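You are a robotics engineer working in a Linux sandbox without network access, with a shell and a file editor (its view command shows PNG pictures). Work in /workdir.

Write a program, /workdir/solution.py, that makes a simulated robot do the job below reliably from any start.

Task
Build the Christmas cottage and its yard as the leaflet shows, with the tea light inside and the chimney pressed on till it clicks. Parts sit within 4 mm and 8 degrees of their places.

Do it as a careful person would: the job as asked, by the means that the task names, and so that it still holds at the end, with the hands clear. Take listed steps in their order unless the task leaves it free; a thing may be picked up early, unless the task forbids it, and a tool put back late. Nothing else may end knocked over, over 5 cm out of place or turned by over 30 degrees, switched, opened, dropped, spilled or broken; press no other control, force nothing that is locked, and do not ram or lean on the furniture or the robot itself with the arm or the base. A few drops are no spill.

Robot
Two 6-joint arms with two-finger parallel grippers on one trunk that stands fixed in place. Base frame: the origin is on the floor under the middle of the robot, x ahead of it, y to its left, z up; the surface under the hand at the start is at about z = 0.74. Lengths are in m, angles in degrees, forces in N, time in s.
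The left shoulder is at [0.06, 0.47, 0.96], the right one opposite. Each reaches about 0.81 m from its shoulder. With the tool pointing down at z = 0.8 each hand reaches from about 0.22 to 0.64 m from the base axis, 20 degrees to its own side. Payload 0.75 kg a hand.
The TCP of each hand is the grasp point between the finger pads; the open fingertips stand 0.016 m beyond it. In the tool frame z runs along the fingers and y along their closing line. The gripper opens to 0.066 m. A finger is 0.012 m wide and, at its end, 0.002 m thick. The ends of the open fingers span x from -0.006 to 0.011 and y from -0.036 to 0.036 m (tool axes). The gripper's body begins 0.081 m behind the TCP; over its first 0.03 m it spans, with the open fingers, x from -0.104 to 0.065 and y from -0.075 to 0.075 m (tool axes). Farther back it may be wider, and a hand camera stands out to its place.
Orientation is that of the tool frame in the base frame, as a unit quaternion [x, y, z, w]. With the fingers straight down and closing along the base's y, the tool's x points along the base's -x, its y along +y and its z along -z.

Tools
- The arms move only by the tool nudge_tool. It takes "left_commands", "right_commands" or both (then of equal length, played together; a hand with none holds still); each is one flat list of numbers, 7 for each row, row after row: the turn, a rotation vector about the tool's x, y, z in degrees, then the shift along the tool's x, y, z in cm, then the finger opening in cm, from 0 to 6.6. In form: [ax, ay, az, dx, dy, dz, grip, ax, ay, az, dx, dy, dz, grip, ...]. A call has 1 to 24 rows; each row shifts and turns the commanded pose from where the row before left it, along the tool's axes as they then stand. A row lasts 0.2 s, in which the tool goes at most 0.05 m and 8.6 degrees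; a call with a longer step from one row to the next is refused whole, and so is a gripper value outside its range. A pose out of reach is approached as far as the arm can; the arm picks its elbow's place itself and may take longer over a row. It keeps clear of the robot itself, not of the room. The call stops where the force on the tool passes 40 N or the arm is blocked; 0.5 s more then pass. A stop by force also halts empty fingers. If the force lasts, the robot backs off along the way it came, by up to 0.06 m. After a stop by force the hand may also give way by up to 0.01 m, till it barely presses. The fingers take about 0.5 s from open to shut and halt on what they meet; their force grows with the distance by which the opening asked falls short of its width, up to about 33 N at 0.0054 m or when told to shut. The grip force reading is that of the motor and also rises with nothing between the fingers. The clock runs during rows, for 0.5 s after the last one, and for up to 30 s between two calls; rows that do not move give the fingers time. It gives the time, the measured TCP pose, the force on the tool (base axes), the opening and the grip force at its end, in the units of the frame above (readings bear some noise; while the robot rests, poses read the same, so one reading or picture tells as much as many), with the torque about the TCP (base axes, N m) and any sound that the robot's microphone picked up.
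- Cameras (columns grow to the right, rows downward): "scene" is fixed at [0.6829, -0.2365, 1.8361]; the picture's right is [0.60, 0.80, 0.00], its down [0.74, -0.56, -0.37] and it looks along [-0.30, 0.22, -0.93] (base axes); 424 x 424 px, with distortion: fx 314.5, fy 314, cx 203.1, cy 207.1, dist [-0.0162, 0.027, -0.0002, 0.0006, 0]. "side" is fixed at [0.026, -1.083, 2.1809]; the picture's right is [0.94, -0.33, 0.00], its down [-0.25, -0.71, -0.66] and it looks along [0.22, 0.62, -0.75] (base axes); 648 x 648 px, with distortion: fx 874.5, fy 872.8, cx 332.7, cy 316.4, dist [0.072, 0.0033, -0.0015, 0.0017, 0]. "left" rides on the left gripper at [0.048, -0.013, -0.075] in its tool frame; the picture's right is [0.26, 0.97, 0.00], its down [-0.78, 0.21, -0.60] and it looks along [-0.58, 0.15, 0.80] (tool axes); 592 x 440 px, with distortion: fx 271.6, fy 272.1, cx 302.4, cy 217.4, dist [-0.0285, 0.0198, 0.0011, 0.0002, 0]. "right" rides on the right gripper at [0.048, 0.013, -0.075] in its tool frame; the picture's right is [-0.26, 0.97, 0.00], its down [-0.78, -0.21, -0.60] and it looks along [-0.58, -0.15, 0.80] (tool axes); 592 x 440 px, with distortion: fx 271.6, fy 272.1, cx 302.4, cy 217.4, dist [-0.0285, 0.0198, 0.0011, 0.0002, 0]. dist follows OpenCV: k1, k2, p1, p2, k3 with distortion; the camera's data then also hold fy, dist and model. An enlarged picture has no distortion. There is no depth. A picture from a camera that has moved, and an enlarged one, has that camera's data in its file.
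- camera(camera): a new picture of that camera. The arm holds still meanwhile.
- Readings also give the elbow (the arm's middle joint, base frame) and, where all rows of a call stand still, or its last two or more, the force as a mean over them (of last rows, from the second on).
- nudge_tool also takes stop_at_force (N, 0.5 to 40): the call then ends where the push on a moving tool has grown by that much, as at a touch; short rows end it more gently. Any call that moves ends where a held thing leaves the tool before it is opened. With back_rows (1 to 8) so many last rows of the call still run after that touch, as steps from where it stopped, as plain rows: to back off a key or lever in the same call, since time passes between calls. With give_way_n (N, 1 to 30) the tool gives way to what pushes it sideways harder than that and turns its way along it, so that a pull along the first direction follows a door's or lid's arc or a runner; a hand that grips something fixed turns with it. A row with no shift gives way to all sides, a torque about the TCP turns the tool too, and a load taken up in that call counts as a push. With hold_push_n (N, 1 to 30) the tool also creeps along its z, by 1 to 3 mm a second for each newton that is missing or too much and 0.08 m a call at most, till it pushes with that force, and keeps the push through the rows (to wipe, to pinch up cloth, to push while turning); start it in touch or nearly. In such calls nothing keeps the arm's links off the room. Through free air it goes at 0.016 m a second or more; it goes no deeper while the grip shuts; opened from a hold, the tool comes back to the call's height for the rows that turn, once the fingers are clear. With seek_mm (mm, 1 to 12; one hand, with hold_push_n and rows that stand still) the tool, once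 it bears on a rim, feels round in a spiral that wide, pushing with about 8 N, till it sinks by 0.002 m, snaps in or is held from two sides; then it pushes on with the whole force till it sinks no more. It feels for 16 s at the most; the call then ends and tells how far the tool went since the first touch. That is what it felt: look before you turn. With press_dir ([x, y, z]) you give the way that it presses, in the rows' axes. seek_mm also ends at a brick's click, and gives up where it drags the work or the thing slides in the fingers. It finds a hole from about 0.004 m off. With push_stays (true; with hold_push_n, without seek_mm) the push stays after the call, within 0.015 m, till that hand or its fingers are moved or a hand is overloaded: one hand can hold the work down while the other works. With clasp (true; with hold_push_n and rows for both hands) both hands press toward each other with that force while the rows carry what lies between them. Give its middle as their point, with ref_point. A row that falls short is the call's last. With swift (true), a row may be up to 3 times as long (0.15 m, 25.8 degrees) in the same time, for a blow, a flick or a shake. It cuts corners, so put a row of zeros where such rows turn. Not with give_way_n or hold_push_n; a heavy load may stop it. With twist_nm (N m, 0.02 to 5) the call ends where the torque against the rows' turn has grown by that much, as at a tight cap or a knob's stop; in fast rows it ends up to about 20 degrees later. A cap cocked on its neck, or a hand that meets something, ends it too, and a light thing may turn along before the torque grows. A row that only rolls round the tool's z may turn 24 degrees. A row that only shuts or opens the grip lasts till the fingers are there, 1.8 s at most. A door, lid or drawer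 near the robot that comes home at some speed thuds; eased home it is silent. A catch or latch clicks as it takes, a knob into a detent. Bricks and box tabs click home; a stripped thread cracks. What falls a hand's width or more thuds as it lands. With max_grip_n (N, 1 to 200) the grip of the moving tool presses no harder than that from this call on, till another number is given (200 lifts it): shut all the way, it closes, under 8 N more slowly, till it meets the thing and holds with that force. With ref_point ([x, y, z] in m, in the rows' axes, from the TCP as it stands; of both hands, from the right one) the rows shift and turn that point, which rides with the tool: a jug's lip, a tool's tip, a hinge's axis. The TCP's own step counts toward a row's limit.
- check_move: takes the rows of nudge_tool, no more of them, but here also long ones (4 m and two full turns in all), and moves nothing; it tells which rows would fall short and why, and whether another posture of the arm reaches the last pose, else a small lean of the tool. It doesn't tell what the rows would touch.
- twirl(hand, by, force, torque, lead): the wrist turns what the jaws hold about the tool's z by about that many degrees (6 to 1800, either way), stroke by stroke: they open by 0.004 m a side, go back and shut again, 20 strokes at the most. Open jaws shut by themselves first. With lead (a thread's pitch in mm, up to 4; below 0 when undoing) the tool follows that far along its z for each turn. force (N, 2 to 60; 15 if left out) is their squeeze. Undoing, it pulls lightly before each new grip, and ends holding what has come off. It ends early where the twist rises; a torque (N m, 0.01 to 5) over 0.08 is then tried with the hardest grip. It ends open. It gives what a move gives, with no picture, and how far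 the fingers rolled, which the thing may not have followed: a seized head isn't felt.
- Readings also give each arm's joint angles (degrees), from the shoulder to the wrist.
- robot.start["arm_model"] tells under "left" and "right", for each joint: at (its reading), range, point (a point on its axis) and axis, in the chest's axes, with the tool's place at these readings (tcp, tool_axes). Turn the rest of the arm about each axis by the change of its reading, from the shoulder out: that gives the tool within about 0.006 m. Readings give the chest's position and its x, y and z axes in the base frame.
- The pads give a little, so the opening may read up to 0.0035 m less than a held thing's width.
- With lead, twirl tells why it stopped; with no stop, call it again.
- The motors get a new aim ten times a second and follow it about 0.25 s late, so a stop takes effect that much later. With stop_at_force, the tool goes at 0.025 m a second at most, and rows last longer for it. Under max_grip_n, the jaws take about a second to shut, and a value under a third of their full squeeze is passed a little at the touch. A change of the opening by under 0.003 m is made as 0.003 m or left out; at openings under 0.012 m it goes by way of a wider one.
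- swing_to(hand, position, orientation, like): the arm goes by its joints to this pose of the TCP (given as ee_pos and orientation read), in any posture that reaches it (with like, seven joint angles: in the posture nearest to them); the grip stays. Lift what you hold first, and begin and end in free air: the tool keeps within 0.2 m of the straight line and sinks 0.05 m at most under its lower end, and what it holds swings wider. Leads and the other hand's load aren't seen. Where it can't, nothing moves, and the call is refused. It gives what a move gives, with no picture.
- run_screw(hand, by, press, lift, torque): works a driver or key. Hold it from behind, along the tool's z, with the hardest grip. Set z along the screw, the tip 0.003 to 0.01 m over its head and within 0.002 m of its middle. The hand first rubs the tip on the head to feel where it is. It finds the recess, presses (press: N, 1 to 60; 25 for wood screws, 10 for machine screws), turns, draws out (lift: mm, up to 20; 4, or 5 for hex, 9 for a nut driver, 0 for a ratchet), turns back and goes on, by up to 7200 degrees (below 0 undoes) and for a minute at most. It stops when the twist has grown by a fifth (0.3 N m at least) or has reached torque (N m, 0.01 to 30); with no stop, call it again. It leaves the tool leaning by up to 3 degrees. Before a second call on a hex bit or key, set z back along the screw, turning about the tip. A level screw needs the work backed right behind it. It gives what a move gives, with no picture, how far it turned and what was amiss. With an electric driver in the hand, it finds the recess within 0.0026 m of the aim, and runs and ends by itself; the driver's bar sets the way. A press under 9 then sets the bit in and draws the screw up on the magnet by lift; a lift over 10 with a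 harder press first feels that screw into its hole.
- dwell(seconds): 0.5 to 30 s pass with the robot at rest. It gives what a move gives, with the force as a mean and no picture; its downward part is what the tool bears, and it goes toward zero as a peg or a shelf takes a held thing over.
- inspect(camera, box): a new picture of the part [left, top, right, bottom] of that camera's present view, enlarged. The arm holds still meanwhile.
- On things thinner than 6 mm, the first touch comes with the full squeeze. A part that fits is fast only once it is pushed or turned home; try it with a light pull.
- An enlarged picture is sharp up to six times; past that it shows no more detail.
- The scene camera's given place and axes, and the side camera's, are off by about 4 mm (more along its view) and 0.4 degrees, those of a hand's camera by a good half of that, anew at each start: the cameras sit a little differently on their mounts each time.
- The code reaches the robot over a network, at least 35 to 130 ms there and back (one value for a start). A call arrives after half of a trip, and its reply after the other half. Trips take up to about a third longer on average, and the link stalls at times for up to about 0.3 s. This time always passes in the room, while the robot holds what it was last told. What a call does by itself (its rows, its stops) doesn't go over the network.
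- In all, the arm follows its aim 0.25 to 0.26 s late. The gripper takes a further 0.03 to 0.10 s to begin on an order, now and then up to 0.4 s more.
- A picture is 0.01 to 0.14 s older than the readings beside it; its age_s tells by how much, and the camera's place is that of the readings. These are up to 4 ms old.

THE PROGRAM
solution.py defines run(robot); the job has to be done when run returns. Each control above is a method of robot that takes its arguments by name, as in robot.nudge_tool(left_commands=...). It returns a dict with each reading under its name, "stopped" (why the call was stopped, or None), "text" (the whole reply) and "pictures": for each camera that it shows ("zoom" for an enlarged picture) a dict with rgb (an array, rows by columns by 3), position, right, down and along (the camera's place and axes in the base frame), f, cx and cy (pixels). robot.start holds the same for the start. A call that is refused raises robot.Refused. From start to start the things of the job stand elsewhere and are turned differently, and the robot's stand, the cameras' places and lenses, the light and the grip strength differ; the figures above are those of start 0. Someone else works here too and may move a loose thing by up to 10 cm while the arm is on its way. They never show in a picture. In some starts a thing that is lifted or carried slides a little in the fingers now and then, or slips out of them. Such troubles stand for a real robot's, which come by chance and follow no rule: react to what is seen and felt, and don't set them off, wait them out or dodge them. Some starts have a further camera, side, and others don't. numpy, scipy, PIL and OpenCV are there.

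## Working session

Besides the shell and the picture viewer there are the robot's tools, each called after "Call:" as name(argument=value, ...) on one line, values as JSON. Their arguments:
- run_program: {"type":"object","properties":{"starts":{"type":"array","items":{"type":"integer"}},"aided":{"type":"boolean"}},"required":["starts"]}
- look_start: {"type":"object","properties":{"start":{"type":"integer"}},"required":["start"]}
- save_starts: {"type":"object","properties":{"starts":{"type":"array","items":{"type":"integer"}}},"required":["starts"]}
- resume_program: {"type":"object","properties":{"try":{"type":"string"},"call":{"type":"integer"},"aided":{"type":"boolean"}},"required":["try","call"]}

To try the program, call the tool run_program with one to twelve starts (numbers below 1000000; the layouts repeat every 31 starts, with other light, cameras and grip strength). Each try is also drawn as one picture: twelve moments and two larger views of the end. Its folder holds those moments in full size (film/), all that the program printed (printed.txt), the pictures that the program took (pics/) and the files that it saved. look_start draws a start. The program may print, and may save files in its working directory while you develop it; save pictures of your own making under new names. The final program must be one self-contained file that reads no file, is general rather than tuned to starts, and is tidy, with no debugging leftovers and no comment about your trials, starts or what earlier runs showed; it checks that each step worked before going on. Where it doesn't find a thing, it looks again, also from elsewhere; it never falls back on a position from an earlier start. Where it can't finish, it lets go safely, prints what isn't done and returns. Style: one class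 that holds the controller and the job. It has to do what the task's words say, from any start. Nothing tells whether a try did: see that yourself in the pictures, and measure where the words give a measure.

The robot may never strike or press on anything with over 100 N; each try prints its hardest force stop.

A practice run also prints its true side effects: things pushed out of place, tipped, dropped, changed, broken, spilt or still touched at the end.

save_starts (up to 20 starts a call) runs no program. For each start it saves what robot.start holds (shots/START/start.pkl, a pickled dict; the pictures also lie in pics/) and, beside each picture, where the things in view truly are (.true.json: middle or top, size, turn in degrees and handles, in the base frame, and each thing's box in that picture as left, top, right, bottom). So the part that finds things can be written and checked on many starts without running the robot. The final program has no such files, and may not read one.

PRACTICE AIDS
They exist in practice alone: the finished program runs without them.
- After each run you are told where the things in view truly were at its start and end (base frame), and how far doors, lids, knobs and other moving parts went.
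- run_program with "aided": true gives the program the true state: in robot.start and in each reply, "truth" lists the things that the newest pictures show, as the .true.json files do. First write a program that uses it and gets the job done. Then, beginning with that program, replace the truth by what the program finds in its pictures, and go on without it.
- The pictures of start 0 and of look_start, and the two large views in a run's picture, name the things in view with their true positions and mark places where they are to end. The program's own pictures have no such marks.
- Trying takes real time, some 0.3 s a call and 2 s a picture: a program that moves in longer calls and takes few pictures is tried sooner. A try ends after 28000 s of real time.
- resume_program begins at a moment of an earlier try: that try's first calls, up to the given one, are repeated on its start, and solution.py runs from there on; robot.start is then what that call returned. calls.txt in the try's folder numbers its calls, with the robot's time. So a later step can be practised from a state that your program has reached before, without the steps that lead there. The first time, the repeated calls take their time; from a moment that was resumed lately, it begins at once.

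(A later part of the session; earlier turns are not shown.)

```bash
cd /workdir && cat src/g_handle.py
```

```text
    # ------------------------------------------------------------ handling a part

    def confirm(self, arms, focus, close=None):
        """Looks, and gives up the step if a thing of the focus is not where it should be."""
        for name in self.look(arms, focus, close):
            if not self.things[name].holder:
                self.things[name].sure = False
            raise Trouble(f"the {name} is not where it was expected")

    def close_on(self, arm, item, grip):
        """Shuts the fingers on a part, which they centre between them."""
        middle = pose(None, PADS)
        off = twist_between(middle, inverse(arm.tool) @ item.pose @ grip.pose @ middle) * [1, 0, 1, 0, 1, 0]
        self.set_grip(arm, 0, max_grip_n=grip.squeeze)
        self.log("closed", item.name, arm.opening * 1e3, grip.width * 1e3, off * U)
        askew = 0.014 if grip.rank < 0 else 0.012 * abs(grip.lean) * DEG
        if not max(grip.width - 0.009, 0.0012) < arm.opening < grip.width + 0.006 + askew:
            item.faults[grip.rank] += 1
            self.set_grip(arm, grip.opening)
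            return False
        if item.holder:
            item.holder.load = None
        item.hold, item.holder, item.grip, item.parent = twisted(middle, off) @ inverse(grip.pose @ middle), arm, grip, None
        arm.load, item.done, item.setbacks = item, False, 0
        self.refresh()
        self.rebind(item, self.slopes(None, 0 * Z), spread_of(0.2, 0.5))
        self.unsettle(item, 1.2)
        return True

    def reach_for(self, item, link, back=Z):
        """Takes the open fingers round a part, from above or from another direction; while in doubt, it looks again."""
        arm, within = link.arm, link.grip.pose
        arm.grip, item.pose = link.opening, link.frame
        try:
            self.travel(arm, shifted(item.pose @ within, 0.045 * back), room=[item.pose @ within])
            self.confirm([arm], [item.parent, item] if item.parent else [item], skin_of(item))
        except Trouble:
            item.faults[link.grip.rank] += 1 if item.sure else 0.4
            raise
        for distance, pace in ((0.016, 0.015), (0.006, 0.01), (0, 0.006)):
            self.move(arm, shifted(item.pose @ within, distance * back), pace)
            apart = (self.slopes(item, arm.tool[:3, 3]) - self.slopes(arm, arm.tool[:3, 3]))[:3]
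            if np.trace(apart @ self.spread @ apart.T) > (2 * MM) ** 2:
                self.log("AGAIN", np.sqrt(np.trace(apart @ self.spread @ apart.T)) * 1e3, arm.joints / DEG)
                self.look([arm], [], skin_of(item))
            if distance < 0.01 and link.opening - link.grip.width < 4 * MM:
                self.settle(arm, shifted(item.pose @ within, distance * back), 0.7 * MM)
        self.settle(arm, item.pose @ within, 1.8 * MM, 2)

    def take(self, item, link, back=Z):
        """Grips a part and lifts it."""
        arm, parent = link.arm, item.parent
        self.reach_for(item, link, back)
        if parent:
            self.unsettle(parent, 2)
        if not self.close_on(arm, item, altered(link.grip, opening=link.opening)):
            item.sure = False
            raise Trouble(f"the fingers missed the {item.name}")
        self.move(arm, shifted(arm.tool, 0.02 * Z), pace=0.008, rest=0, free=False)
        housed = parent is self.things["base"]
        self.move(arm, shifted(arm.tool, max(0.025, housed * PARTS[item.kind].entry) * Z), pace=0.015, rest=2)
        if link.grip.lean:                                    # the fingers may or may not have pressed the part straight
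            item.hold = inverse(swivelled(inverse(item.hold), -X * link.grip.lean / 2))
            self.refresh()
            self.unsettle(item, 4)
            self.look([arm], [item], skin_of(item))
            self.log("FETCH", item.name, link.grip.lean, twist_between(np.eye(4), inverse(item.grip.pose) @ inverse(item.hold)) * U, arm.opening * 1e3)

    def scoop(self, item):
        """Takes a wall that has fallen over."""
        best, obstacles = Record(cost=np.inf), self.others()
        for grip, arm in product(fallen_grips(item), self.arms.values()):
            tool = item.pose @ grip.pose
            cost = grip.cost + self.strain(arm, backed(tool, 0.045), tool, shifted(tool, 0.09 * Z))
            stages = (arm_things(arm.hand, backed(tool, back), grip.opening) for back in (0.002, 0.02, 0.045))
            if cost < best.cost and all(gap(pieces[:2], obstacles, MM) >= grip.room
                                        and gap(pieces[2:], obstacles, 0.008) >= 0.008 for pieces in stages):
                best = Record(cost=cost, arm=arm, frame=item.pose, opening=grip.opening, grip=grip)
        if best.cost == np.inf:
            raise Trouble(f"no finger gets under the {item.name}")
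        self.log("SCOOP", best.arm.hand, best.cost, best.opening, best.grip.straight[:3, 3] * 1e3, (item.pose @ best.grip.pose)[:3, 2], item.pose[:3, 1])
        self.take(item, best, -(item.pose @ best.grip.pose)[:3, 2])
        item.hold = inverse(best.grip.straight)
        self.move(best.arm, shifted(best.arm.tool, 0.045 * Z), pace=0.015, rest=2)
        self.unsettle(item, 3)
        self.look([best.arm], [item], skin_of(item))

    def hand_over(self, item, meeting):
        """Passes the held part to the other hand."""
        giver, taker, opening = item.holder, self.partner(item.holder), item.grip.opening
        item.hold, taker.grip = meeting.hold, meeting.grip.opening
        self.travel(giver, meeting.frame @ inverse(item.hold))
        if not self.route(taker, backed(meeting.frame @ meeting.grip.pose, 0.06), 0.012):  # it is trapped behind the giver
            self.withdraw(giver)
            self.withdraw(taker)
            self.travel(giver, meeting.frame @ inverse(item.hold))
        self.travel(taker, backed(item.pose @ meeting.grip.pose, 0.06), alone=True)
        self.unsettle(item, 2)
        self.confirm([giver, taker], [item], skin_of(item))
        self.move(taker, backed(item.pose @ meeting.grip.pose, 0.025), pace=0.015)
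        self.look([taker], [item])
        self.move(taker, backed(item.pose @ meeting.grip.pose, 0.008), pace=0.01)
        self.move(taker, item.pose @ meeting.grip.pose, pace=0.006)
        self.settle(taker, item.pose @ meeting.grip.pose, 1.5 * MM, 3)
        passed = self.close_on(taker, item, meeting.grip)
        if passed:
            self.set_grip(giver, opening)
        leaving = giver if passed else taker
        self.move(leaving, backed(leaving.tool, 0.06), pace=0.015, rest=2)
        if not passed:
            raise Trouble(f"the other hand missed the {item.name}")
        self.confirm([giver, taker], [item], skin_of(item))

    def fit_in(self, item, parent, link):
        """Sets the held part into its seat and lets it go. The other hand watches."""
        arm, helper, entry = item.holder, self.partner(item.holder), PARTS[item.kind].entry
        spot, base = inverse(parent.pose) @ link.frame, self.things["base"]
        bearers = [base, parent] if parent.name == "roof" else [parent]
        feet = item.shape.skin[item.shape.skin[:, 2] < item.shape.skin[:, 2].min() + MM]
        wide = np.ptp(feet[:, 0]) > 0.05 and item.kind not in FLAT_FOOTED

        def over(height, aside=0 * Z):
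            return shifted(parent.pose @ spot, height * Z + aside) @ inverse(item.hold)

        def error():
            return twist_between(parent.pose @ spot, item.pose)

        def entered():
            heights = (carry(item.pose, feet) - carry(parent.pose @ spot, feet))[:, 2]
            return error()[2] < max(entry - 0.0035, 0.0025) and (item.kind in FLAT_FOOTED or heights.max() < entry - 0.002)

        def look(close=False, size=0):
            mouth = carry(shifted(parent.pose @ spot, entry * Z), item.shape.skin[item.shape.skin[:, 2] < 0.02])
            for bearer in bearers:
                self.unsettle(bearer, min(size, 0.7))
            self.unsettle(item, size)
            self.confirm(watchers, bearers + [item], np.vstack([mouth, skin_of(item)]) if close else None)

        self.travel(arm, over(entry + 0.03), room=[over(0)])
        busy = [piece for height in (0, entry + 0.03) for piece in arm_things(arm.hand, over(height), link.opening)]
        views = self.viewpoints(helper, [moved(item, shifted(link.frame, height * Z)) for height in (entry, 0)],
                                link.frame[:3, 3] + (entry + feet[0, 2]) * Z, 0.2, over(0)[:3, 1], busy)
        watchers = [helper, arm] if self.watch_from(views, alone=True) else [arm]
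        look(size=2)
        link = self.easiest(arm, item, [parent.pose @ spot], self.held_grip(item), entry + 0.01, np.inf)
        if not link:
            raise Trouble(f"the {item.name} sits badly in the fingers")
        drift = 0 * Z
        for attempt in range(12):
            closing = unit(arm.tool[:3, 1] * [1, 1, 0])
            aside = np.sqrt(max(attempt - 2, 0)) * MM * (1.2 * np.cos(2.4 * attempt) * np.cross(Z, closing)
                                                         + 0.7 * np.sin(2.4 * attempt) * closing)
            self.move(arm, over(entry + 0.013), pace=0.01, rest=2)
            if attempt % 4 == 0:
                look(close=True)
            for height in (0.008, 0.003):
                self.move(arm, over(entry + height, aside - drift), pace=0.005)
            self.log("hover", error() * U)
            self.move(arm, over(entry - 0.0015, aside - drift), pace=0.003, free=False)
            self.log("touch", error() * U)
            drift += 0.25 * (error()[:3] - aside) * [1, 1, 0]
            self.press(arm, arm.aim, 4, -0.5 * MM * Z)
            self.log("press", error() * U, 4)
            depth = (entry - error()[2]) / MM
            if (1.8 < depth < 4.5 if wide else depth > 1.2 and not entered()) and norm(error()[:2]) < 1.8 * MM + norm(aside):
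                self.press(arm, arm.aim, 2.5, -2.5 * MM * Z)
                self.log("press", error() * U, 10)
            sunk = entered()
            if sunk and wide:
                look(size=1.5)
                self.log("level", error() * U)
            if entered() and self.lower(arm, over, error, look) or self.fast(item):
                break
            self.move(arm, shifted(arm.tool, (entry + 0.02 - error()[2]) * Z), pace=0.008, rest=0, free=False)
            if sunk or attempt % 4 == 1:
                look(size=1)
        else:
            raise Trouble(f"the {item.name} doesn't go in")
        self.let_go(arm, link.opening, parent)
        for bearer in bearers:
            self.unsettle(bearer, 1)
        self.confirm(watchers, bearers + [item], skin_of(item))
        if item.kind == "post":
            self.find_grooves(item, [watcher.view for watcher in watchers])
        self.log("RESULT", item.name, error() * U, *self.notes)

    def lower(self, arm, over, error, look):
        """Lowers a part that has begun to go in; tells whether it got down to its seat."""
        kind = PARTS[arm.load.kind]
        jams, enough = 0, (0.0015, 0.004, 0.005) if kind.round else (0.0015, 0.002, kind.entry / 4)
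        while jams < 3:
            height = error()[2] - 0.012 if error()[2] > 0.016 else -0.002 - 0.0015 * jams
            self.move(arm, over(height), pace=0.006, free=False)
            self.log("lower", height * 1e3, error() * U)
            if height < 0 or error()[2] > height + 0.004:
                look(size=0.7)
                self.log("lowered", error() * U)
                if error()[2] < enough[jams]:
                    return True
                if norm(error()[3:]) > 5 * DEG and not kind.round:
                    break
                jams += 1
        return False

    def fast(self, item):
        """Whether this is the chimney, and it has clicked onto the roof."""
        return self.clicked and item is self.things["chimney"]

    def press_home(self, item, roof):
        """Presses the chimney down with the shut fingers, ever harder, till it is heard to click."""
        top, roof.done = item.shape.skin[:, 2].max(), False
        grips = [Record(pose=grip_pose(Z * (top + 0.006), 0, 0, tilt), width=0, opening=0.006)
                 for tilt in (0, 15, -15, 30, -30, 45, -45)]
        links = [self.easiest(arm, item, ways_round(item.pose, 24), grip, 0.04) for arm in self.arms.values() for grip in grips]
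        if not any(links):
            raise Trouble(f"the {item.name} can't be pressed")
        link = min(filter(None, links), key=lambda link: link.cost - 40 * (link.frame @ link.grip.pose)[2, 2] ** 2)
        arm, within = link.arm, inverse(item.pose) @ link.frame @ link.grip.pose
        arm.grip = 0.04
        self.travel(arm, shifted(item.pose @ within, 0.035 * Z), room=[item.pose @ within])
        self.confirm([arm], [self.things["base"], item], skin_of(item))
        arm.grip = 0.004
        for height in (0.01, 0, -0.007):
            self.move(arm, shifted(item.pose @ within, height * Z), pace=0.006, free=height >= 0)
        start, shift = arm.aim, 0 * Z
        for force in (5, 10, 15, 20, 25, 29):
            shift += (item.pose @ within - arm.tool)[:3, 3] * [1, 1, 0]
            reply = self.press(arm, start, force, shift)
            self.log("home", force, (inverse(item.pose) @ arm.tool @ inverse(within))[:3, 3] * 1e3, reply[arm.hand + "_ft_force"])
            if self.clicked or reply["stopped"] or carry(arm.tool, 0.017 * Z)[2] < item.pose[2, 3] + top - 0.01:
                break
        self.press(arm, start, 0, 0 * Z)
        arm.grip = 0.04
        self.move(arm, shifted(item.pose @ within, 0.035 * Z), pace=0.012, rest=2, free=False)
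        self.check_roof(arm)

    def check_roof(self, arm):
        """Looks where the base, the roof and the chimney are, after the hand has been at them."""
        focus = [self.things[name] for name in ("base", "roof", "chimney")]
        for item in focus:
            self.unsettle(item, 1.5)
        self.confirm([arm], focus, skin_of(focus[1]))
        self.log("HOME", difference("roof", focus[0].pose @ flat(0, 35, 62), focus[1].pose) * U, difference("chimney", focus[1].pose @ flat(0, 0, 60.5), focus[2].pose) * U)

    def slide_roof(self, roof, base, spot):
        """Slides the roof back along its ridge, by the chimney that is fast on it."""
        chimney = self.things["chimney"]
        plan = self.plan_for(chimney, chimney.pose)
        if not plan:
            raise Trouble("the roof can't be set straight")
        arm = plan.start.arm
        self.reach_for(chimney, plan.start)
        shift = (base.pose @ spot - roof.pose)[:3, 3] * [1, 1, 0]
        off = (chimney.pose @ plan.start.grip.pose - arm.tool)[:3, 3] @ arm.tool[:3, 1]
        goal = shifted(arm.tool, shift + off * arm.tool[:3, 1] + MM * Z)
        self.set_grip(arm, 0, max_grip_n=10)
        self.move(arm, goal, pace=0.004)
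        self.settle(arm, goal, 0.8 * MM, 3)
        self.log("SLIDE", shift * 1e3, twist_between(goal, arm.tool) * U)
        self.relocate(roof, shifted(roof.pose, shift), SEATED, base)
        self.set_grip(arm, plan.start.opening)
        self.move(arm, shifted(arm.tool, 0.045 * Z), pace=0.012, rest=2)
        self.check_roof(arm)

    def set_down(self, item, link):
        """Puts the held part down on level ground, and sees how it comes to rest."""
        arm = item.holder
        self.travel(arm, shifted(link.frame, 0.04 * Z) @ inverse(item.hold), room=[link.frame @ inverse(item.hold)])
        self.unsettle(item, 2)
        self.look([arm], [item], skin_of(item))
        for height in (0.012, -0.001):
            self.move(arm, shifted(link.frame, height * Z) @ inverse(item.hold), pace=0.006, free=height > 0)
        self.let_go(arm, link.opening)
        item.sure = not self.look([arm], [item], skin_of(item)) and link.frame[2, 2] > 0.999
        self.locate(item)

    def release(self, arm):
        """Lowers the held part where it is, till it or the hand is about to touch something, and lets it go."""
        tool = arm.tool
        while gap(self.bulk(arm, tool), self.obstacles(arm), 0.003) >= 0.003 and self.strain(arm, tool) < np.inf:
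            tool = shifted(tool, -0.003 * Z)
        self.move(arm, tool, pace=0.01)
        self.let_go(arm, arm.load.grip.opening)

    def let_go(self, arm, opening, parent=None):
        """Opens the fingers and draws them up, clear of the part."""
        item = self.unload(arm, spread_of(1.5, 2), parent)
        self.set_grip(arm, opening)
        rise = skin_of(item)[:, 2].max() - carry(arm.tool, PADS)[2] + 0.025
        self.move(arm, shifted(arm.tool, min(rise, 0.04) * Z), pace=0.012, rest=2)
```

```bash
cd /workdir && P=runs/051_start152/pics; ls $P | awk -F_ '$1+0>=700 && $1+0<=736' | grep png | tr '\n' ' '; dev/show v/a.png 4 380 $P/729_right.png $P/730_left.png $P/732_right.png $P/733_zoom.png $P/734_left.png $P/735_zoom.png $P/745_left.png $P/746_zoom.png $P/749_zoom.png $P/751_zoom.png $P/758_zoom.png $P/1009_zoom.png
```

```text
709_right.png 710_zoom.png 711_left.png 712_zoom.png 714_left.png 720_right.png 721_zoom.png 722_left.png 723_zoom.png 729_right.png 730_left.png 732_right.png 733_zoom.png 734_left.png 735_zoom.png 
```

View /workdir/v/a.png

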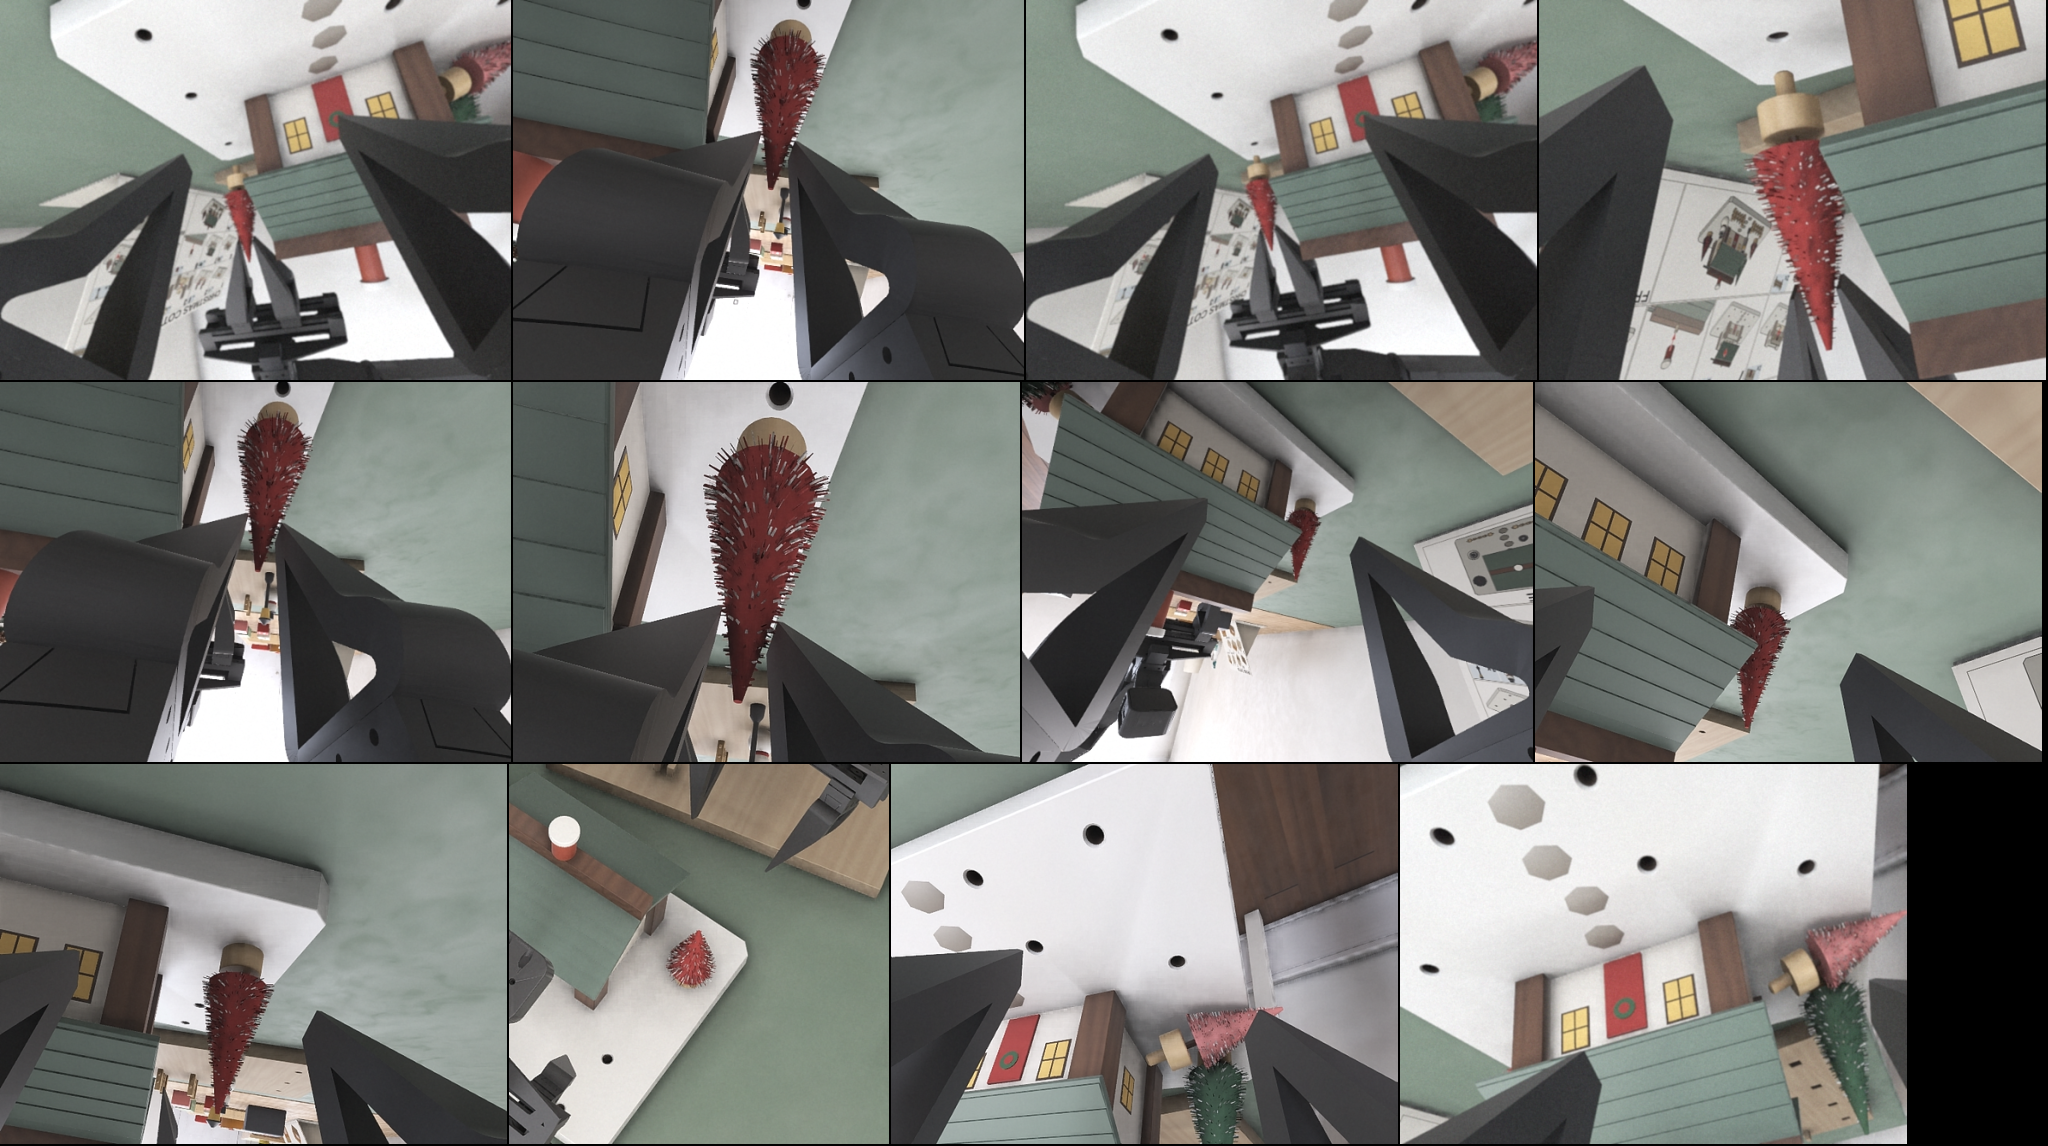

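```bash
cd /workdir && P=runs/051_start152/pics; ls $P | sort -n | awk -F_ '$1+0>=600 && $1+0<=712' | grep png | tr '\n' ' '; dev/show v/a.png 5 330 $(ls $P/*.png | sort -t/ -k4 -n | awk -F/ '{split($4,a,"_"); if (a[1]+0>=640 && a[1]+0<=723 && $4 !~ /scene/) print}' | tail -25)
```

```text
600_zoom.png 604_left.png 605_zoom.png 614_left.png 615_zoom.png 619_right.png 620_zoom.png 634_left.png 635_right.png 636_zoom.png 637_zoom.png 639_left.png 640_zoom.png 641_right.png 642_zoom.png 648_left.png 649_right.png 650_zoom.png 651_zoom.png 655_left.png 656_zoom.png 657_right.png 658_zoom.png 661_right.png 662_zoom.png 673_right.png 674_zoom.png 675_left.png 676_zoom.png 678_left.png 679_zoom.png 686_right.png 687_zoom.png 688_left.png 689_zoom.png 695_right.png 696_zoom.png 709_right.png 710_zoom.png 711_left.png 712_zoom.png 
```

View /workdir/v/a.png

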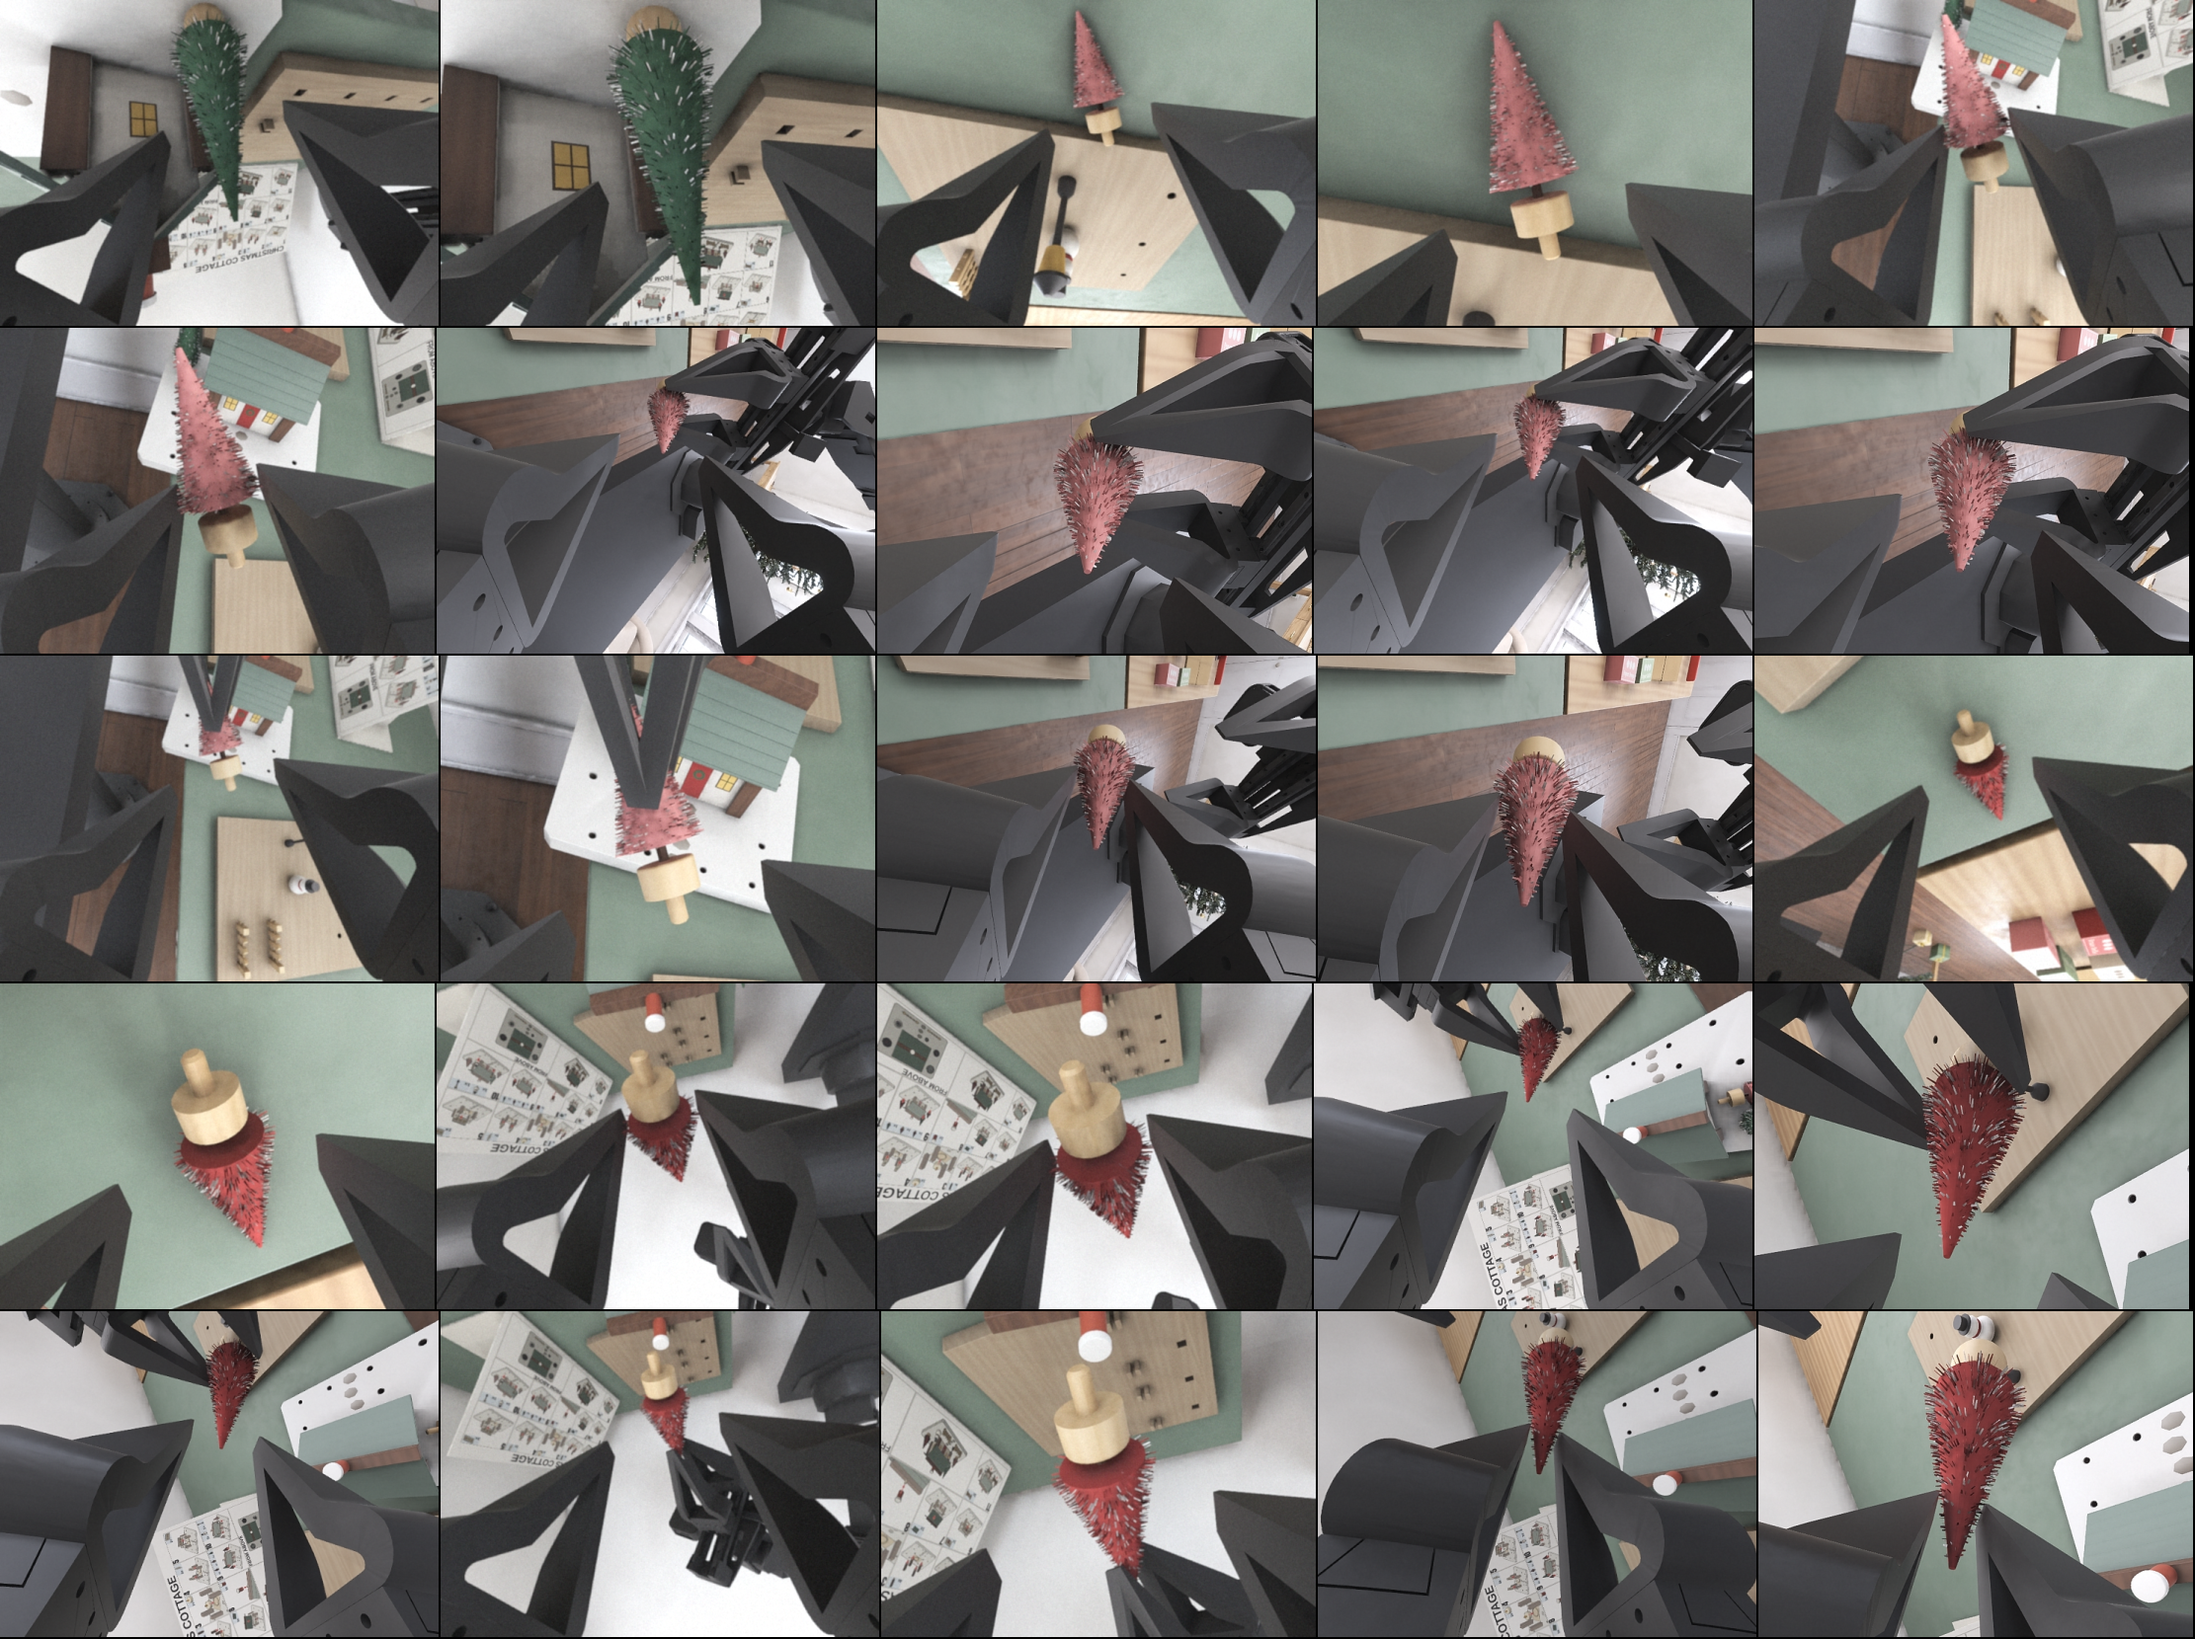

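```bash
cd /workdir && sed -n '630,660p' runs/051_start152/calls.txt | cut -c1-200; ls runs/051_start152; cat src/e_plan.py
```

```text
630 1040.7 s camera
631 1040.8 s inspect
632 1040.9 s camera
633 1041.0 s inspect
634 1042.7 s nudge_tool
635 1042.7 s camera
636 1042.9 s inspect
637 1044.8 s nudge_tool
638 1046.0 s nudge_tool
639 1048.4 s nudge_tool
640 1049.8 s nudge_tool
641 1051.6 s nudge_tool
642 1051.7 s camera
643 1051.8 s inspect
644 1051.8 s camera
645 1051.9 s inspect
646 1060.5 s nudge_tool
647 1065.9 s nudge_tool
648 1067.9 s nudge_tool
649 1070.3 s nudge_tool
650 1082.5 s nudge_tool
651 1082.5 s camera
652 1082.6 s inspect
653 1083.9 s nudge_tool
654 1085.1 s nudge_tool
655 1086.3 s nudge_tool
656 1087.7 s nudge_tool
657 1089.3 s nudge_tool
658 1090.7 s nudge_tool
659 1099.3 s nudge_tool
660 1100.8 s nudge_tool
calls.txt
film
film.png
pics
printed.txt
solution.py
    # ------------------------------------------------------------ planning ways

    def partner(self, arm):
        return next(other for other in self.arms.values() if other is not arm)

    def strain(self, arm, *tools):
        """How awkward some postures are: infinite where the arm can't take them, or not one after the other."""
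        total, last = 0, None
        for joints in (self.joints_to(arm, tool) for tool in tools):
            if joints is None or np.any(joints < JOINT_LOW) or np.any(joints > JOINT_HIGH):
                return np.inf
            _, _, elbow, _, wrist, roll = joints / DEG
            if last is not None and abs(roll - last) > 90:
                return np.inf
            total, last = total + (max(55 - elbow, 0) / 20) ** 2 + (max(35 - wrist, 0) / 20) ** 2, roll
        return total

    def bulk(self, arm, tool):
        """The arm with its load, were its tool there."""
        load = [thing(arm.load.kind, tool @ arm.load.hold)] if arm.load else []
        return arm_things(arm.hand, tool, max(arm.opening, arm.grip)) + load

    def obstacles(self, arm):
        other = self.partner(arm)
        return self.others(arm.load) + arm_things(other.hand, other.tool, other.opening)

    def passable(self, arm, path, margin):
        """Whether a path keeps a margin from everything; near its ends the margin is less."""
        obstacles, tools = self.obstacles(arm), [self.true_tool(arm, joints) for joints in path]
        gone = np.cumsum([0] + [norm(twist_between(*pair) * [1, 1, 1, 0.12, 0.12, 0.12]) for pair in pairwise(tools)])
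        ends = [max(gap(self.bulk(arm, tool), obstacles, margin), 0) - 3 * MM for tool in (tools[0], tools[-1])]
        needed = np.minimum(margin, np.minimum(ends[0] + 8 * margin * gone, ends[1] + 8 * margin * (gone[-1] - gone)))
        return all(gap(self.bulk(arm, tool), obstacles, need) >= need for tool, need in zip(tools, needed) if need > 0)

    def raised(self, arm, path, height):
        """A path led on up to a height, drawn in toward the shoulder as far as the reach demands."""
        tool, path = self.true_tool(arm, path[-1]), list(path)
        inward = unit((shoulder(arm.hand) - tool[:3, 3]) * [1, 1, 0])
        while tool[2, 3] < height:
            options = [shifted(tool, 0.02 * Z + inward * step) for step in np.arange(0, 0.05, 0.004)]
            tool = next((option for option in options if self.strain(arm, option) < np.inf
                         and norm(self.joints_to(arm, option) - path[-1]) < 2), None)
            if tool is None:
                break
            path.append(self.joints_to(arm, tool))
        return path

    def exits(self, arm, tool, margin):
        """Short straight paths from a pose to where the arm can rise freely; the last of them stays where it is."""
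        for shift in [0 * Z] + [distance * way for distance in (0.03, 0.06, 0.1) for way in (-tool[:3, 2], -X, X, -Y, Y)]:
            stages = [shifted(tool, share * shift) for share in np.linspace(0, 1, 1 + round(norm(shift) / 0.01))]
            if self.strain(arm, *stages[1:]) < np.inf:
                path = [self.joints_to(arm, stage) for stage in stages]
                if self.passable(arm, self.raised(arm, path, stages[-1][2, 3] + 0.09), margin):
                    yield path
        yield [self.joints_to(arm, tool)]

    def route(self, arm, goal, margin):
        """A free path of the joints to a pose of the tool, or None."""
        def joined(first, second):
            for detour, height in product(([], [self.joints_to(arm, self.rest_pose(arm))]), (0, 0.88, 0.93, 0.98, 1.03, 1.08)):
                path, last = self.raised(arm, first, height), self.raised(arm, second, height)[::-1]
                for joints in detour + last[:1]:
                    span = joints - path[-1]
                    count = int(max(norm(span[:3]) / (3 * DEG), norm(span[3:]) / (6 * DEG))) + 1
                    path += [path[-1] + span * (index + 1) / count for index in range(count)]
                if self.passable(arm, path + last[1:], margin):
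                    return path[1:] + last[1:]
            return None

        path = joined([arm.joints], [self.joints_to(arm, goal)])
        for ends in () if path else product(islice(self.exits(arm, arm.tool, margin), 2),
                                            islice(self.exits(arm, goal, margin), 1)):
            path = path or joined(*ends)
        return path

    def rest_pose(self, arm):
        return pose(DOWN, [0.25, 0.36 * SIDE[arm.hand], 1.04])

    def travel(self, arm, goal, alone=False, room=()):
        """Takes the tool to a pose. The other arm makes way if it is near the path, or near these further poses."""
        if self.joints_to(arm, goal) is None:
            raise Trouble("a place is out of reach")
        other = self.partner(arm)
        path = self.route(arm, goal, 0.025)
        if not alone and (not path or any(gap(self.bulk(arm, tool), self.bulk(other, other.tool), 0.03) < 0.03
                                          for tool in (goal, *room))):
            if not self.withdraw(other) and self.withdraw(arm):
                self.withdraw(other)
            path = self.route(arm, goal, 0.025)
        for margin in (0.02, 0.012, 0.005):
            path = path or self.route(arm, goal, margin)
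        if not path:
            raise Trouble("there is no free way")
        if self.follow(arm, path, rest=2)["stopped"]:
            raise Trouble("the arm was stopped on its way")

    def withdraw(self, arm):
        """Takes an arm out of the way; tells whether that worked."""
        with suppress(Trouble):
            self.travel(arm, self.rest_pose(arm), alone=True)
            return True
        return False

    def settle(self, arm, goal, slack, tries=4):
        """Corrects the tool till its pads are within some slack of their goal."""
        for _ in range(tries):
            error = lever(arm.tool[:3, :3] @ PADS) @ twist_between(arm.tool, goal)
            if norm(error[:3]) < slack and norm(error[3:]) < 1.5 * DEG:
                break
            self.move(arm, goal)

    def viewpoints(self, arm, items, target, distance, axis=None, busy=(), elevation=35):
        """Poses from which a hand sees some things, if it can be along a level axis, each with its cost."""
        rows = np.vstack([np.c_[carry(item.pose, item.shape.patches[::4, :3]), item.shape.patches[::4, 3:6] @ item.pose[:3, :3].T]
                          for item in items])
        choices, views = [], []
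        for azimuth in range(0, 360, 15):
            askew = 0 if axis is None else 2 * (1 - abs(turn(Z * azimuth * DEG)[:, 0] @ unit(axis * [1, 1, 0])))
            for slope in (25, 35, 47, 60):
                for scale in (1, 1.3, 1.6, 2):
                    tool = eye_pose(arm, target, distance * scale, slope, azimuth)
                    choices.append((self.strain(arm, tool) + askew + ((slope - elevation) / 35) ** 2 + 2 * (scale - 1), tool))
        others = self.others(*map(self.things.get, {item.name for item in items})) + list(busy)
        for cost, tool in sorted(choices, key=lambda choice: choice[0]):
            if cost >= min([view.cost + 1.5 for view in views] + [12]):
                break
            if gap(arm_things(arm.hand, tool, WIDE), others + items, 0.03) >= 0.03:
                eye = (tool @ arm.lens)[:3, 3]
                rays = rows[:, :3] - eye
                weight = np.maximum(-(unit(rays) * rows[:, 3:]).sum(1), 0) / (0.02 + norm(rows[:, :3] - target))
                hidden = np.average(cast(others, eye, unit(rays))[0] < norm(rays) - 2 * MM, weights=weight + 1e-12)
                views.append(Record(arm=arm, tool=tool, cost=cost + 6 * hidden))
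        return views

    def watch_from(self, views, alone=False):
        """Takes a hand to the best of these viewpoints to which there is a way. Gives its arm, or None."""
        for view in sorted(views, key=lambda view: view.cost)[:8]:
            if not alone or self.route(view.arm, view.tool, 0.02):
                view.arm.grip = WIDE
                self.travel(view.arm, view.tool, alone)
                return view.arm
        return None

    # ------------------------------------------------------------ planning grips

    def held_grip(self, item):
        return altered(item.grip, pose=inverse(item.hold))

    def easiest(self, arm, item, frames, grip, rise, bound=12):
        """Of several poses of a part, the one that is easiest to reach with this grip, as a link of a plan, or None.

        Where the open fingers have no room, a narrower opening is tried.
        """
        obstacles, best = self.others(item), None
        tools = [(frame, frame @ grip.pose) for frame in frames]
        choices = [(self.strain(arm, tool) + (1 + tool[2, 2]) + 4 * tool[2, 1] ** 2, frame, tool)
                   for frame, tool in tools if tool[2, 2] < (0.2 if item.holder else 0.05) and abs(tool[2, 1]) < 0.5]
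        for effort, frame, tool in sorted(choices, key=lambda choice: choice[0]):
            if effort >= bound:
                break
            effort += self.strain(arm, tool, shifted(tool, rise * Z)) - self.strain(arm, tool)
            for cost, opening in ((effort, grip.opening), (effort + 1, grip.width + 9 * MM), (effort + 4, grip.width + 4.5 * MM)):
                for height in (0.003 if item.holder else 0, 0.015, 0.04):
                    if cost < bound:
                        pieces = arm_things(arm.hand, shifted(tool, height * Z), opening)
                        far = gap(pieces[2:], obstacles + [moved(item, frame)], 0.03)
                        near = far > 0.008 and min(gap(pieces[:2], obstacles, 0.007),
                                                   2 * gap(pieces[:2], [moved(item, frame)], 0.004))
                        cost += (1 - near / 0.007) ** 2 + 2 * (1 - far / 0.03) ** 2 if near > 0.001 else np.inf
                if cost < bound:
                    bound, best = cost, Record(arm=arm, grip=grip, frame=frame, opening=opening, cost=cost)
        return best

    def makeshift(self, item, frames, grips):
        """For a part that no proper grip reaches: a link with one that leans as little as can be, or None.

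        What stands in a hole or in clips bears little of that.
        """
        best, most = Record(cost=19, grip=None), 5 if item.parent else 25
        grips = [altered(grip, pose=swivelled(grip.pose, lean * X + tilt * Y), lean=lean,
                         cost=MAKESHIFT_COST + grip.cost + (lean / 12) ** 2)
                 for grip, lean, tilt in product(grips, range(-most, most + 1, 5), (0, 5, -5))]
        for grip, arm in product(sorted(grips, key=lambda grip: grip.cost), self.arms.values()):
            link = grip.cost < best.cost and self.easiest(arm, item, frames, grip, 0.04, best.cost - grip.cost)
            best = altered(link, cost=link.cost + grip.cost) if link else best
        return best.grip and best

    def free_places(self, item, around, margin):
        """Upright poses of a part on level ground and away from other things, those nearest to a point first."""
        table, supports = self.fixed[0].shape.solids[0], self.supports()
        places, rim = TABLE_GRID[::4, ::4].reshape(-1, 3), item.shape.radius + margin / 2
        places = places[np.all((places > table.low + rim)[:, :2] & (places < table.high - rim)[:, :2], 1)]
        heights = ground(supports, places[:, None] + lattice((X, 1), (Y, 1)) * item.shape.radius)
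        places = np.c_[places[:, :2], heights[:, 0]][np.ptp(heights, axis=1) < MM]
        for place in places[np.argsort(norm(places[:, :2] - around[:2]))]:
            probe = [moved(item, pose(None, place + (0.004 - item.shape.skin[:, 2].min()) * Z))]
            if gap(probe, supports, 0.003) >= 0.003 and gap(probe, self.others(item, *supports), margin) >= margin:
                yield shifted(probe[0].pose, -0.004 * Z)

    def stopovers(self, item):
        """Where a part can be stood to be taken anew, on level ground or in a free hole.

        Gives what bears it, its pose, and the slant at which it is put down: the squat tea light rights itself.
        """
        if item.kind in FLAT_FOOTED:
            spots = [carry(self.things["base"].pose, -0.06 * Y),
                     [0.3, -0.05], [0.3, 0.05], [0.42, 0], [0.36, -0.25], [0.36, 0.25]]
            frames = [frame for around in spots for frame in islice(self.free_places(item, np.array(around), 0.02), 1)]
            return [(None, frame, slant) for slant in ((0, 15, 30) if item.kind == "tea light" else (0,)) for frame in frames]
        holes = [(self.things[name], self.things[name].pose @ flat(*spot)) for name, spots in
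                 (("base", YARD_HOLES), ("board", BOARD_HOLES)) for spot in spots.values() if item.kind in spots]
        return [(board, frame, 0) for board, frame in holes if norm(frame[:3, 3] - item.pose[:3, 3]) > 0.01
                and gap([moved(item, frame)], self.others(item, board, self.fixed[0]), 0.005) >= 0.005]

    def meeting(self, item, giver, taker):
        """How one hand can pass a part to the other: the cost, the part's pose and both grips, or None."""
        def hand(link, grip, back, opening):
            pieces = arm_things(link.arm.hand, backed(grip, back), opening)
            return pieces[:3] + pieces[4:]

        second, choices = taker.grip.pose, []
        for spin in range(0, 360, 30 if PARTS[item.kind].round else 360):
            first = flat(0, 0, 0, spin) @ giver.grip.pose
            room = 0.015 * (first[:3, 2] @ second[:3, 2] < 0.55)
            for back in (0, 0.015, 0.035):
                if room > 0.004:
                    room = gap(hand(giver, first, 0, giver.grip.width), hand(taker, second, back, taker.grip.opening), room)
                if room > 0.004:
                    room = gap(hand(giver, first, back, giver.grip.opening), hand(taker, second, 0, taker.grip.width), room)
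            if room > 0.004:
                choices.append((4 * (1 - room / 0.015) ** 2, first))
        best, obstacles = None, self.others(item)
        for cramp, first in sorted(choices, key=lambda choice: choice[0])[:3]:
            pairs = ((giver.arm, first), (taker.arm, second))
            merit = sum(ATTITUDES @ grip[:3, 2] @ [0.25, -0.5 * SIDE[arm.hand], -0.83] for arm, grip in pairs)
            for attitude in ATTITUDES[np.argsort(-merit)[:25]]:
                for place in ((0.33, 0, 1.0), (0.28, 0, 0.93), (0.4, 0, 1.05), (0.33, -0.15, 0.98), (0.33, 0.15, 1.02)):
                    frame = pose(attitude, place - attitude @ item.shape.middle)
                    cost = cramp + sum(self.strain(arm, frame @ grip, backed(frame @ grip, 0.06)) for arm, grip in pairs)
                    if cost < (best.cost - 0.1 if best else np.inf):
                        bodies = [arm_things(arm.hand, frame @ grip, WIDE) for arm, grip in pairs]
                        if (gap(bodies[0] + bodies[1] + [moved(item, frame)], obstacles, 0.03) >= 0.03
                                and gap(bodies[0][2:], bodies[1][2:], 0.025) >= 0.025):
                            best = Record(cost=cost, frame=frame, hold=inverse(first), grip=taker.grip)
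        return best

    def plan(self, item, goals, rise, final=True):
        """The next step in taking a part to one of some poses, or None.

        That is one grip for the whole way, or the first of some grips by the hands in turn, or a grip with which
        the part is stood somewhere else and taken anew. A hold that is gentle, is on a cone or has failed counts as worse.
        Unless the goal is final, any last grip will do.
        """
        def risk(grip):
            on_cone = "tree" in item.kind and grip.squeeze < FULL_SQUEEZE
            return (10 / grip.squeeze) ** 2 + CONE_COST * on_cone + 1.5 * item.faults[grip.rank] + 2.5 * item.faults[grip.way]

        kind, arms, care = PARTS[item.kind], list(self.arms.values()), 1 if final else 0.1
        grips = sorted((altered(grip, cost=grip.cost + risk(grip)) for grip in kind.grips), key=lambda grip: grip.cost)
        held = item.holder and Record(arm=item.holder, cost=0, grip=self.held_grip(item))
        choices = [(arm, grip) for grip in grips for arm in arms]
        source = Record(frames=ways_round(item.pose, kind.turns if kind.round else 1), rise=0.04, links={})
        goal, meetings = Record(frames=goals, rise=rise, links={}), {}

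        def link(place, arm, grip):
            if held and place is source:
                return held
            if (arm.hand, id(grip)) not in place.links:
                place.links[arm.hand, id(grip)] = self.easiest(arm, item, place.frames, grip, place.rise)
            return place.links[arm.hand, id(grip)]

        def direct(first, second, weight, best):
            for arm, grip in [(held.arm, held.grip)] if held and first is source else choices:
                cost = weight * grip.cost
                start = cost < best.cost and link(first, arm, grip)
                end = start and cost + start.cost < best.cost and link(second, arm, grip)
                if end and cost + start.cost + end.cost < best.cost:
                    best = Record(start=start, end=end, meeting=None, stopover=False, cost=cost + start.cost + end.cost)
            return best

        def passing(giver, taker):
            if (id(giver), id(taker)) not in meetings:
                meetings[id(giver), id(taker)] = self.meeting(item, giver, taker)
            return meetings[id(giver), id(taker)]

        def varied(links):
            holds = {}
            for each in sorted(links, key=lambda each: each.cost + each.grip.cost):
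                holds.setdefault((each.arm.hand, each.grip.rank), []).append(each)
            return [each for alike in holds.values() for each in alike[:3]]

        best = direct(source, goal, care, Record(start=None, cost=np.inf))
        if best.start and (item.setbacks < 2 if held else best.cost < HANDOVER_COST + 1):
            return best
        best.cost += 4 * item.setbacks if held else 0
        starts = [held] if held else list(filter(None, (link(source, *choice) for choice in choices)))
        ends = list(filter(None, (link(goal, *choice) for choice in choices)))
        if not starts:
            start = ends and self.makeshift(item, source.frames, [
                altered(grip, cost=risk(grip)) for grip in grips] if kind.round else grips)
            return Record(start=start) if start else None
        for board, frame, slant in self.stopovers(item) if ends and final else ():
            stop, toll = Record(frames=ways_round(frame, 12), rise=0.04, links={}), STOPOVER_COST + 2 * bool(board) + slant / 10
            tilts = [on_edge(item, turn(Y * sign * slant * DEG)) for sign in (1, -1)]
            landing = Record(frames=[way @ tilt for way in stop.frames for tilt in tilts], rise=0.04, links={}) if slant else stop
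            there = direct(source, landing, 1 if board else 0.2, Record(start=None, cost=best.cost - toll))
            onward = there.start and direct(stop, goal, care, Record(start=None, cost=best.cost - toll - there.cost))
            if onward and onward.start:
                best = altered(there, stopover=True, board=board, cost=toll + there.cost + onward.cost)
        chains = [(start, end) for start in starts for end in ends if start.arm is not end.arm]
        sidelong = sorted((grip for grip in grips if abs(grip.pose[2, 2]) < 0.6), key=lambda grip: abs(grip.pose[2, 2]) > 0.1)
        aids = {arm.hand: [Record(arm=self.partner(arm), grip=grip) for grip in sidelong] for arm in arms}
        chains += [(start, aid, end) for start, end in product(starts, varied(ends))
                   if start.arm is end.arm for aid in aids[start.arm.hand]]
        chains += [(start, *pair, end) for start, end in product(varied(starts), varied(ends))
                   if start.arm is not end.arm and item.kind in PANELS
                   for pair in product(aids[start.arm.hand][:10], aids[end.arm.hand][:10])]
        costs = [links[0].cost + sum(HANDOVER_COST + risk(giver.grip) for giver in links[:-1]) + links[-1].cost
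                 + care * links[-1].grip.cost for links in chains]
        for cost, links in sorted(zip(costs, chains), key=lambda chain: chain[0]):
            if cost > best.cost - (0.5 if len(links) == 2 else 3) or len(meetings) > (3000 if kind.round else 12000):
                break
            for taker, giver in pairwise(links[::-1]):
                cost = cost + passing(giver, taker).cost if cost < best.cost and passing(giver, taker) else np.inf
            if cost < best.cost:
                best = Record(start=links[0], end=links[-1], meeting=passing(*links[:2]), stopover=False, cost=cost)
        return best if best.start else None
```

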